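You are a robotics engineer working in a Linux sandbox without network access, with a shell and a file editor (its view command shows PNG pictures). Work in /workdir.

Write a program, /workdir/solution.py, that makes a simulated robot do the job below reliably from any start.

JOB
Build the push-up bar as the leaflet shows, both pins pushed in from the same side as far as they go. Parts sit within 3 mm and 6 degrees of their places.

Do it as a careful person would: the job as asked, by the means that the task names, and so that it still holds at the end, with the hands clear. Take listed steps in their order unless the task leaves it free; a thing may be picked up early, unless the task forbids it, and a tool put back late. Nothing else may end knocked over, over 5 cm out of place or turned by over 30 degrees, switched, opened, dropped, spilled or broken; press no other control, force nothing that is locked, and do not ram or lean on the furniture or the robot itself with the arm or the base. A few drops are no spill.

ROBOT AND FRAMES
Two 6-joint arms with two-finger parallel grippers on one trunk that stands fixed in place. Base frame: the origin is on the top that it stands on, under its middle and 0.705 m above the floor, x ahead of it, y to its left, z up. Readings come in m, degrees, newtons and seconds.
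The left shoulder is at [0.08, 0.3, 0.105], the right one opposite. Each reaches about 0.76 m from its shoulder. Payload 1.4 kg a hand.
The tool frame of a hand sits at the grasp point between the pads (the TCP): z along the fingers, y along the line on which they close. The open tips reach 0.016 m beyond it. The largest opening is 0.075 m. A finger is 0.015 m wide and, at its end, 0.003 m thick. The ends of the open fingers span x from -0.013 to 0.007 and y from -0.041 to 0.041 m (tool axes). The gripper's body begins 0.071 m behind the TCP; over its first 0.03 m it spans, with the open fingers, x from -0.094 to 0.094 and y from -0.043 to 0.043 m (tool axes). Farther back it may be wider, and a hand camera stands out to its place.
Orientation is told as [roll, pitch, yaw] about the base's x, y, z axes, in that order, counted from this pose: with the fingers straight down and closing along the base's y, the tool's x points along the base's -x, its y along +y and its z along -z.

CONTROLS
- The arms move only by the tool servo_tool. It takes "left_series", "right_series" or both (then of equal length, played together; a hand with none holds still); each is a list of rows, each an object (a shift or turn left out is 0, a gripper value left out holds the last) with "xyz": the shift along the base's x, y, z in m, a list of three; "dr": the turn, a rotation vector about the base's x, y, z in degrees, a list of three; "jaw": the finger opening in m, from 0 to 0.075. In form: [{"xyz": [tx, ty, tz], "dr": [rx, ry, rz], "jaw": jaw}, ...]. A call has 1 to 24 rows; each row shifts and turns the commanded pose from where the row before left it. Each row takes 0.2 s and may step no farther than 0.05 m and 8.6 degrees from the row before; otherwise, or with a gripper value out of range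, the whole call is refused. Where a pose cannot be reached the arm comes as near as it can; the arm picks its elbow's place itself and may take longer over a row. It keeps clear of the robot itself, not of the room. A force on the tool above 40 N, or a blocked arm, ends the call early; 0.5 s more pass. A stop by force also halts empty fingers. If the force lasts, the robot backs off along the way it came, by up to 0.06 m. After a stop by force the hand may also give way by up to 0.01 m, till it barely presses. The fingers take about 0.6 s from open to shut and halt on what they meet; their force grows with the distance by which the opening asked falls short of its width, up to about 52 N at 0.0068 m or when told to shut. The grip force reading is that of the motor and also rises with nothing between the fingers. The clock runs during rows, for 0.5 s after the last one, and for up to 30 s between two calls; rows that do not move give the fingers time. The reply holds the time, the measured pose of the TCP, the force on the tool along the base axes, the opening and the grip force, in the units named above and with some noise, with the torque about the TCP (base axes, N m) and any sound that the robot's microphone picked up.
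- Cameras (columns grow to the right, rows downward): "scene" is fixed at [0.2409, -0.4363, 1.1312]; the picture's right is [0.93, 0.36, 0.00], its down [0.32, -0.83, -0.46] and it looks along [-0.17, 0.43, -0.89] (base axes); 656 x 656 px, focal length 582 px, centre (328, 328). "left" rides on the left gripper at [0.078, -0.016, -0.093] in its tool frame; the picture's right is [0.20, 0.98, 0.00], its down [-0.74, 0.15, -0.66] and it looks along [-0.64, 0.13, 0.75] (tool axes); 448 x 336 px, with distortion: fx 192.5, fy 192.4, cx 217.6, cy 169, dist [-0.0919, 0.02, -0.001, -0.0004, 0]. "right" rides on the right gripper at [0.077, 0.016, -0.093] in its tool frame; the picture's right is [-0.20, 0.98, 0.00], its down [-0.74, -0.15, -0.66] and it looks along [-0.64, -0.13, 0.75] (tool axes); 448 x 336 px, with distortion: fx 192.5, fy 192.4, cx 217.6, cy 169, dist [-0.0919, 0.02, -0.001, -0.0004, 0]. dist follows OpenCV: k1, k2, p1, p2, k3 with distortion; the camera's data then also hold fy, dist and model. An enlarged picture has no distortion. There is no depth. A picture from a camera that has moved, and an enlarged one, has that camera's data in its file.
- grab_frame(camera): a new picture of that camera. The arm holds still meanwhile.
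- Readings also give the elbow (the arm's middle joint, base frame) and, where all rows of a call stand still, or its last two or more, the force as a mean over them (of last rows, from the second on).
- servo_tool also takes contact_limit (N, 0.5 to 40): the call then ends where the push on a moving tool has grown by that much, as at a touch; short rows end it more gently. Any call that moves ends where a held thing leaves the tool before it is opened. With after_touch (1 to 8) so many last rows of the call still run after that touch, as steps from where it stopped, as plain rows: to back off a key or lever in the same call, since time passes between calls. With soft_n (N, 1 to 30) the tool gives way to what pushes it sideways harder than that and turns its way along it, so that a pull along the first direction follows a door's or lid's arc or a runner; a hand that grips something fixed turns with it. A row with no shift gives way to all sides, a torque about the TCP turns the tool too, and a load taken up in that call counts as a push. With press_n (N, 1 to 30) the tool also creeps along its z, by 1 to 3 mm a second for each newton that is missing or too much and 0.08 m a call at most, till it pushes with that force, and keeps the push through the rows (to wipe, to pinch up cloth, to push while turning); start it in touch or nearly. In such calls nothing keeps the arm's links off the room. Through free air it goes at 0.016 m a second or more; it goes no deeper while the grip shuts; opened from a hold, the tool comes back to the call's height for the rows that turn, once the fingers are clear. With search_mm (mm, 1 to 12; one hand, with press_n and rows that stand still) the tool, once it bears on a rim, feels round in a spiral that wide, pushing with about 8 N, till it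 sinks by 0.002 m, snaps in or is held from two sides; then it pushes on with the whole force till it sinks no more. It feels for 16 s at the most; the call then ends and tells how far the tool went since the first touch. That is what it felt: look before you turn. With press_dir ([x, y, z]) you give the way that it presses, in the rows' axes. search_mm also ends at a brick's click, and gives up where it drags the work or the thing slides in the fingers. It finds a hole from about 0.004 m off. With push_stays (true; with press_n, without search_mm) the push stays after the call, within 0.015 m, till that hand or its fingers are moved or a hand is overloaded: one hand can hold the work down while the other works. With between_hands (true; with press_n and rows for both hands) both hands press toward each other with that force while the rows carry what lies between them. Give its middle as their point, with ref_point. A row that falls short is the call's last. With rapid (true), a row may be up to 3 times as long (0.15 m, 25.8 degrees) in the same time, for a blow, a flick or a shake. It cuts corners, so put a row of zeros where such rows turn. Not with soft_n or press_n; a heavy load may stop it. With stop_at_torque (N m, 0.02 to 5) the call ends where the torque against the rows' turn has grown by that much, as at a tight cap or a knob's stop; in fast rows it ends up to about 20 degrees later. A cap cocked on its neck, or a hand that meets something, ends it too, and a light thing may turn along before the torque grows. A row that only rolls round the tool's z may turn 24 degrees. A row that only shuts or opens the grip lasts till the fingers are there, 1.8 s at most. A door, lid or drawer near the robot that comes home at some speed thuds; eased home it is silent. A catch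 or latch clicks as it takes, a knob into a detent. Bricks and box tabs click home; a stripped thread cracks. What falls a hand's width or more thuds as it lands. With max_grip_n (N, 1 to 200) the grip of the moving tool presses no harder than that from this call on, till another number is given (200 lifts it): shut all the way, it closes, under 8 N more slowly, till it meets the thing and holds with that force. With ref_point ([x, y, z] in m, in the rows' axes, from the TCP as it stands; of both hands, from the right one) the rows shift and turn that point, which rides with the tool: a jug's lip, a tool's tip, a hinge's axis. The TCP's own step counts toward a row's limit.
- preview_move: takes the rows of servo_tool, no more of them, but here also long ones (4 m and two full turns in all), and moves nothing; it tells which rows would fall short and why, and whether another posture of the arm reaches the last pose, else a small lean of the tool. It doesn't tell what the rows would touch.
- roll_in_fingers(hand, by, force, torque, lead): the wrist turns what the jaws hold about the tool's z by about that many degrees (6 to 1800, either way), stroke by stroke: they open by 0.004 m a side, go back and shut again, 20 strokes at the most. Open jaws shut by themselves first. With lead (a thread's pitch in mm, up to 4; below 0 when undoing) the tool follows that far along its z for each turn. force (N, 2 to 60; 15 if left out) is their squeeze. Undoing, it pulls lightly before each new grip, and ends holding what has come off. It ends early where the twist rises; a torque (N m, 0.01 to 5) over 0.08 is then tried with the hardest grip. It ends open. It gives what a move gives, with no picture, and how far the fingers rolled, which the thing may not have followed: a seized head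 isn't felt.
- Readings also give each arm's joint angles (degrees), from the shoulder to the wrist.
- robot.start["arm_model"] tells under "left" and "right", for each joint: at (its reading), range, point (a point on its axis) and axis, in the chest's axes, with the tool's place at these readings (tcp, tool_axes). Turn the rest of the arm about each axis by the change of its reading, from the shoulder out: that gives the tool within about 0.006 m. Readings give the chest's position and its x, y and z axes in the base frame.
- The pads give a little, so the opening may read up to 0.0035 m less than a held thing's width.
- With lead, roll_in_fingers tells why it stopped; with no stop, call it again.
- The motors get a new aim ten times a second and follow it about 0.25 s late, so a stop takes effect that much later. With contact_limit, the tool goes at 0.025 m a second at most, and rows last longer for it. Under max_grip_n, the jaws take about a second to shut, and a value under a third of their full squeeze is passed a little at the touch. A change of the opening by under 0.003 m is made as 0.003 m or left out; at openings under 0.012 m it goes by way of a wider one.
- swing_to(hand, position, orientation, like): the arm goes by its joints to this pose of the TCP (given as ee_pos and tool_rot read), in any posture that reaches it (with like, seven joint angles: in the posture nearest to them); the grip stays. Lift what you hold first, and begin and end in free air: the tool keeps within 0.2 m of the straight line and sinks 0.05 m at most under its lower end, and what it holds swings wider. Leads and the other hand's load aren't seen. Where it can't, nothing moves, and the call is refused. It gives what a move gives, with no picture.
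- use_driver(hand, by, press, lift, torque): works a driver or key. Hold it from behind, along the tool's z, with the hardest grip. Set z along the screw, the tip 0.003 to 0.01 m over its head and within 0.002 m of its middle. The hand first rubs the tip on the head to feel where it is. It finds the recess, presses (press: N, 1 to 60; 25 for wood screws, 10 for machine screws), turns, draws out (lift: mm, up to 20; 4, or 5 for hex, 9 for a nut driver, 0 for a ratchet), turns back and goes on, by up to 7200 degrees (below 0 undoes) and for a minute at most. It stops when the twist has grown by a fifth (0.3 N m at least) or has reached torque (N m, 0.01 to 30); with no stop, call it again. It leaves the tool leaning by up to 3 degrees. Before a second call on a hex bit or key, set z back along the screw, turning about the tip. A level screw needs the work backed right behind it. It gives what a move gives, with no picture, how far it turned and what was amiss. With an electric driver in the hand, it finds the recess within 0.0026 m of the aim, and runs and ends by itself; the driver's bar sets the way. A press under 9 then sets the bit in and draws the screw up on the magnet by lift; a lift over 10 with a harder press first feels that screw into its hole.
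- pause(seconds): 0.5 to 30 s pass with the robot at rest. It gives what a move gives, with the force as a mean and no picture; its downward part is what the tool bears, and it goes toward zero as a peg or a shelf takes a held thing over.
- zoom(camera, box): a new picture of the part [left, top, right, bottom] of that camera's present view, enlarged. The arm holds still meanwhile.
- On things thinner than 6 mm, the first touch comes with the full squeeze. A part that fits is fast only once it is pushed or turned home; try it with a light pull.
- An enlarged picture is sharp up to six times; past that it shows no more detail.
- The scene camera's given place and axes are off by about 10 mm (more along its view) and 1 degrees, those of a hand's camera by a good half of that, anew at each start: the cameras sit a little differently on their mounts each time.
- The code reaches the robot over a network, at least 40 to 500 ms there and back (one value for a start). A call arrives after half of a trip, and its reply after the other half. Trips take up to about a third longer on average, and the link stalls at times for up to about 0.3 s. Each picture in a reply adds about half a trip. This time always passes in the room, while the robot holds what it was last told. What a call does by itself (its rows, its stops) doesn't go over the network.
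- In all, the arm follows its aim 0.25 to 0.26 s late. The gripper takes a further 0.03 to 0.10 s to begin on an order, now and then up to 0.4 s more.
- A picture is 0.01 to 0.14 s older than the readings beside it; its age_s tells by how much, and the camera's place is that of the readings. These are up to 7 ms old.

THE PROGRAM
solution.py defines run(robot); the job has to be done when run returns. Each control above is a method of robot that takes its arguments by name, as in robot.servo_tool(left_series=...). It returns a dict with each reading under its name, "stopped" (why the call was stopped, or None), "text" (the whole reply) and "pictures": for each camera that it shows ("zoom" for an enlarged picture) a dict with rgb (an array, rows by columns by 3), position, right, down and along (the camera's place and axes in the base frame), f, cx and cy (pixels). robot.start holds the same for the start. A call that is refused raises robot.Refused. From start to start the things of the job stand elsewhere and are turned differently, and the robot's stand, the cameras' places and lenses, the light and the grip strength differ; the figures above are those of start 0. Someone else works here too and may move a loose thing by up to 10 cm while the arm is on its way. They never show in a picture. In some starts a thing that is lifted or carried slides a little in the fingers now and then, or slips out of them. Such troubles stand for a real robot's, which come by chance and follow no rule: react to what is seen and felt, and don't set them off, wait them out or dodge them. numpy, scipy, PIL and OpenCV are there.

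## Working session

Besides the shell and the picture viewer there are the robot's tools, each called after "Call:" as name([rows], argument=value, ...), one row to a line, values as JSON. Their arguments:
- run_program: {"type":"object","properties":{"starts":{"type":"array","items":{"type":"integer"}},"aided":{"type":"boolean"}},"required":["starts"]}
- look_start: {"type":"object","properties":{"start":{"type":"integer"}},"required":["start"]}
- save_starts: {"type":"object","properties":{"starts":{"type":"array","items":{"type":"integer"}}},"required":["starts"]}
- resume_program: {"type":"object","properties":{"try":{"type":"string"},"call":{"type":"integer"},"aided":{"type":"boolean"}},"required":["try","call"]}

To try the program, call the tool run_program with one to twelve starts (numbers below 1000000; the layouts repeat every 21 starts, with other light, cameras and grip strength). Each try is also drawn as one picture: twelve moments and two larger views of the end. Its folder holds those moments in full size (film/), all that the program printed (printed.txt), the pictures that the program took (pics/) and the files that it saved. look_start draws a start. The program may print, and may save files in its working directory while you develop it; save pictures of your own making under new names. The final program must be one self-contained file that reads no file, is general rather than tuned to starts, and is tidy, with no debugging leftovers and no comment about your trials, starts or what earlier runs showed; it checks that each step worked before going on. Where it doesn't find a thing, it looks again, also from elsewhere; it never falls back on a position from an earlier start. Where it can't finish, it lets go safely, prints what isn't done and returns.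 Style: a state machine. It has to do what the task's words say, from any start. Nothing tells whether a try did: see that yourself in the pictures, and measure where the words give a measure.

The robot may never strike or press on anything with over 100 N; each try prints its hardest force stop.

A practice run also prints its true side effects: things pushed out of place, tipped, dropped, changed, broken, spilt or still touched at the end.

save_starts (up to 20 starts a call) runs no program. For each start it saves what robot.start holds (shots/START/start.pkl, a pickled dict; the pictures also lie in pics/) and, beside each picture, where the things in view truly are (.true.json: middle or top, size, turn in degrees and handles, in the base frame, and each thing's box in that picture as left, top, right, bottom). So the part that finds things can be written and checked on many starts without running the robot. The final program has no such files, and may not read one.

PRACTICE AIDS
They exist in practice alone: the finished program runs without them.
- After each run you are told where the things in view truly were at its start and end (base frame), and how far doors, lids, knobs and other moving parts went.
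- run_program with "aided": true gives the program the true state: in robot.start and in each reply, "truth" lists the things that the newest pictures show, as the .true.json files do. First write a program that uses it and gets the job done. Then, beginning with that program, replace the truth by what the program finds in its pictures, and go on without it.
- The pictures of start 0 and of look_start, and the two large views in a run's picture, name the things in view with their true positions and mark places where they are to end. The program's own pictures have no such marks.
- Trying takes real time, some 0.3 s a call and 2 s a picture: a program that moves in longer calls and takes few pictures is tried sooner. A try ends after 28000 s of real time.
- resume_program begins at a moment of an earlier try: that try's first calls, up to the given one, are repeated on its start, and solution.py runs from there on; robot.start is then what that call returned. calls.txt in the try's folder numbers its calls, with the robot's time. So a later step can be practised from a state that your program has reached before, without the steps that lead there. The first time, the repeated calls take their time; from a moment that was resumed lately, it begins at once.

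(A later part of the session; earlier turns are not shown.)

View /workdir/start0/pics/000_scene.png

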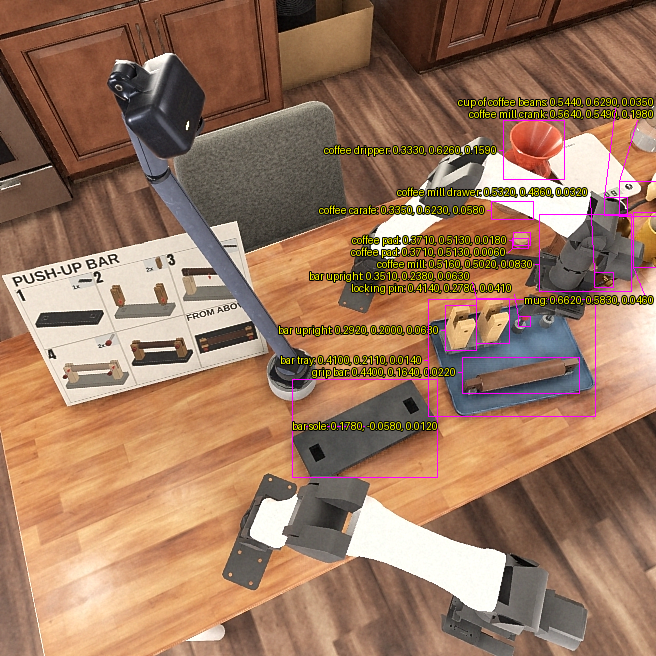

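```bash
cd /workdir && ls runs runs/012_start1 runs/014_start1 | head -120; cat runs/014_start1/printed.txt | cut -c1-260 | head -60; cat shots/0/pics/000_scene.true.json | head -c 2500
```

```text
runs:
002_start1
003_start0
003_start10
004_start0
004_start10
005_start0
006_start10
007_start14
007_start2
007_start3
008_start0
008_start3
009_start0
010_start3
011_start1
012_start1
013_start1
014_start1

runs/012_start1:
calls.txt
ck_000_WAKE.pkl
ck_008_SURVEY.pkl
ck_011_CHOOSE.pkl
ck_011_FETCH.pkl
ck_026_CARRY.pkl
ck_030_INSERT.pkl
ck_044_RELEASE.pkl
ck_049_CHOOSE.pkl
ck_049_FETCH.pkl
ck_060_CARRY.pkl
ck_063_INSERT.pkl
ck_070_RELEASE.pkl
ck_075_CHOOSE.pkl
ck_075_FETCH.pkl
ck_087_CARRY.pkl
ck_091_INSERT.pkl
ck_098_RELEASE.pkl
ck_103_CHOOSE.pkl
ck_103_FETCH.pkl
ck_115_CARRY.pkl
ck_119_LAY.pkl
ck_123_RELEASE.pkl
ck_128_CHOOSE.pkl
ck_128_FETCH.pkl
ck_139_CARRY.pkl
ck_141_INSERT.pkl
film
film.png
log.pkl
look_015.jpg
look_018.jpg
look_021.jpg
look_030.jpg
look_033.jpg
look_036.jpg
look_039.jpg
look_044.jpg
look_049.jpg
look_053.jpg
look_056.jpg
look_063.jpg
look_066.jpg
look_070.jpg
look_075.jpg
look_079.jpg
look_082.jpg
look_091.jpg
look_094.jpg
look_098.jpg
look_103.jpg
look_107.jpg
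look_110.jpg
look_119.jpg
look_122.jpg
look_128.jpg
look_131.jpg
look_134.jpg
look_141.jpg
look_143.jpg
look_145.jpg
look_147.jpg
look_149.jpg
look_151.jpg
look_153.jpg
look_155.jpg
look_157.jpg
look_159.jpg
look_161.jpg
look_163.jpg
look_165.jpg
look_167.jpg
look_169.jpg
look_171.jpg
look_173.jpg
pics
printed.txt
solution.py

runs/014_start1:
calls.txt
film
film.png
log.pkl
look_166.jpg
look_169.jpg
look_172.jpg
look_175.jpg
look_179.jpg
look_182.jpg
pics
printed.txt
solution.py
pin in tool [[ 9.26  0.06 11.05]
 [-8.74  0.11 11.26]]
  push 0.008 [  0.23   1.23 -48.49  -0.03  -0.1   -0.01] [5.77, -5.04, 2.0] []
  look#166 [l f312 upr 0.71/259 gri 0.89/177] [r f678 sol 0.92/47 tra 0.91/29 upr 0.86/269 gri 0.90/97 pin 0.89/31] dtool [ 0.02 0.17 0.17 -0.04 -0.18 0.03] ERRupr [1.3 0.1 0.6] t0 ERRpin [0.9 0. 0.7] t90 0.6s
[('sole', [222, 54, 12], 0), (' bar', [222, 55, 102], 0), ('upri', [174, -39, 66], 0), ('ing ', [186, -45, 103], 90)]
  push 0.003 [  0.15   0.31 -53.41  -0.41  -0.09  -0.16] [6.25, -4.66, 1.56] []
  look#169 [l f304 upr 0.69/243 gri 0.84/175 pin 0.94/22] [r f677 sol 0.94/54 tra 0.89/35 upr 0.84/256 gri 0.91/90 pin 0.84/27] dtool [-0.09 0.08 0.13 0.04 -0.02 -0.02] dhold [ 0.23 -0.04 -0.07 0.01 -0.68 0.03] ERRupr [1.4 0.1 0.6] t0 ERRpin [0.5 0.1 0.2] t90 
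[('sole', [222, 54, 12], 0), (' bar', [222, 55, 102], 0), ('upri', [174, -39, 66], 0), ('ing ', [182, -43, 103], 90)]
  push 0.0 [ -0.4   -0.32 -54.95   0.08   0.19   0.08] [-4.74, 5.99, -3.42] []
  look#172 [l f298 upr 0.72/236 gri 0.83/169 pin 0.89/23] [r f677 sol 0.93/54 tra 0.97/34 upr 0.84/252 gri 0.92/90 pin 0.76/29] dtool [-0.11 -0.11 -0.31 0.06 -0.08 -0.02] ERRupr [1.4 0. 0.6] t0 ERRpin [ 1.1 -0.5 1. ] t89 0.7s
[('sole', [222, 54, 12], 0), (' bar', [222, 55, 102], 0), ('upri', [174, -39, 66], 0), ('ing ', [180, -42, 102], 89)]
  push -0.003 [ -0.24   0.7  -55.77  -0.39   0.08  -0.2 ] [6.33, -5.06, 1.65] []
  look#175 [l f299 upr 0.73/235 gri 0.86/174 pin 0.94/25] [r f677 sol 0.92/56 tra 0.84/39 upr 0.89/244 gri 0.94/91 pin 0.81/29] dtool [-0.06 0.16 0.26 0.02 0.03 -0.01] ERRupr [ 1.4 -0.  0.6] t0 ERRgri [ 1.4 -0.3 0.5] t0 ERRpin [0.9 0.4 0.2] t90 0.7s
[('sole', [222, 54, 12], 0), (' bar', [221, 55, 102], 0), ('upri', [174, -39, 66], 0), ('ing ', [179, -42, 103], 90)]
  push -0.007 [ -0.46  -0.41 -57.45  -1.59   0.23  -0.12] [6.69, -5.25, 1.83] []
  look#179 [l f298 upr 0.40/217 gri 0.92/170 pin 0.95/25] [r f678 sol 0.56/59 tra 0.85/49 upr 0.61/242 gri 0.73/91 pin 0.80/26] [s f3437 sol 0.54/227 upr 0.86/47 gri 0.28/70] dtool [-0.8 -0.51 0.47 0.02 -0.01 -0.02] dhold [ 0.09 0.02 -0.08 0.01 0.42 -0.12] dso
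[('sole', [222, 54, 12], 0), (' bar', [221, 55, 102], 0), ('upri', [173, -38, 67], 1), ('ing ', [177, -41, 103], 91)]
  look#182 [l f303 upr 0.77/242 gri 0.89/171 pin 0.91/23] [r f678 sol 0.97/52 tra 0.93/30 upr 0.91/250 gri 0.88/91 pin 0.80/28] dtool [ 1.16 -0.59 -0.  0.11 -0.  -0.01] dsole [ 0.19 -1.04 -0.1  0.02 -0.01 0.35] dtray [ 0.35 -0.01 0.05 -0.  0.01 0.04] ERRsol [ 
[('sole', [222, 54, 12], 0), (' bar', [222, 54, 102], 0), ('upri', [174, -39, 66], 0), ('ing ', [180, -44, 102], 90)]
{"time_s": 0.0, "things": [{"name": "bar sole", "centre": [0.178, -0.058, 0.012], "size": [0.27, 0.1, 0.024], "yaw": 48.0, "tilt": 0, "foot_top_z": [0.0, 0.024], "box": [292, 379, 437, 477]}, {"name": "grip bar", "centre": [0.44, 0.164, 0.022], "size": [0.24, 0.036, 0.036], "yaw": 33.0, "tilt": 0, "foot_top_z": [0.004, 0.04], "box": [462, 357, 579, 393]}, {"name": "bar upright", "centre": [0.292, 0.2, 0.063], "size": [0.03, 0.05, 0.116], "yaw": 33.0, "tilt": 0, "foot_top_z": [0.005, 0.121], "box": [445, 305, 476, 350]}, {"name": "locking pin", "centre": [0.414, 0.278, 0.041], "size": [0.018, 0.018, 0.074], "yaw": 33.0, "tilt": 180, "foot_top_z": [0.004, 0.078], "box": [518, 316, 530, 326]}, {"name": "bar upright", "centre": [0.351, 0.238, 0.063], "size": [0.03, 0.05, 0.116], "yaw": 33.0, "tilt": 0, "foot_top_z": [0.005, 0.121], "box": [476, 298, 509, 343]}, {"name": "locking pin", "centre": [0.469, 0.314, 0.041], "size": [0.018, 0.018, 0.074], "yaw": 33.0, "tilt": 180, "foot_top_z": [0.004, 0.078]}, {"name": "bar tray", "centre": [0.41, 0.211, 0.014], "size": [0.3, 0.22, 0.028], "yaw": 33.0, "tilt": 0, "foot_top_z": [0.0, 0.028], "box": [428, 299, 595, 416]}, {"name": "coffee pad", "centre": [0.371, 0.513, 0.018], "size": [0.039, 0.039, 0.012], "yaw": 135.0, "tilt": 0, "foot_top_z":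 [0.012, 0.024], "box": [513, 232, 530, 245]}, {"name": "coffee pad", "centre": [0.371, 0.513, 0.006], "size": [0.039, 0.039, 0.012], "yaw": 135.0, "tilt": 0, "foot_top_z": [0.0, 0.012], "box": [512, 238, 528, 248]}, {"name": "coffee mill", "centre": [0.516, 0.502, 0.083], "size": [0.14, 0.14, 0.166], "yaw": 45.0, "tilt": 0, "foot_top_z": [0.0, 0.166], "box": [539, 214, 631, 291]}, {"name": "coffee mill drawer", "centre": [0.532, 0.486, 0.032], "handles": [[0.573, 0.445, 0.037]], "moves": "slides", "axis": [0.71, -0.71, 0.0], "now": 0.0, "shut_open": [0.0, 0.075], "box": [594, 272, 613, 287]}, {"name": "coffee mill crank", "centre": [0.564, 0.549, 0.198], "handles": [[0.576, 0.562, 0.216]], "moves": "turns", "axis": [0.0, 0.0, -1.0], "pivot": [0.516, 0.502, 0.17], "now": 0.0, "shut_open": [0.0, 360.0], "box": [619, 181, 656, 216]}, {"name": "coffee dripper", "centre": [0.333, 0.626, 0.159], "size": [0.143, 0.113, 0.086], "yaw": -55.0, "tilt": 0, "foot_top_z": [0.116, 0.202], "handles": [[0.369, 0.573, 0.166]], "box": [503, 120, 564, 179]}, {"name": "coffee carafe", "centre": [0.335, 0.623, 0.058], "size": [0.157, 0.12, 0.116], "yaw": -55.0, "tilt": 0, "foot_top_z": [0.0, 0.116],
```

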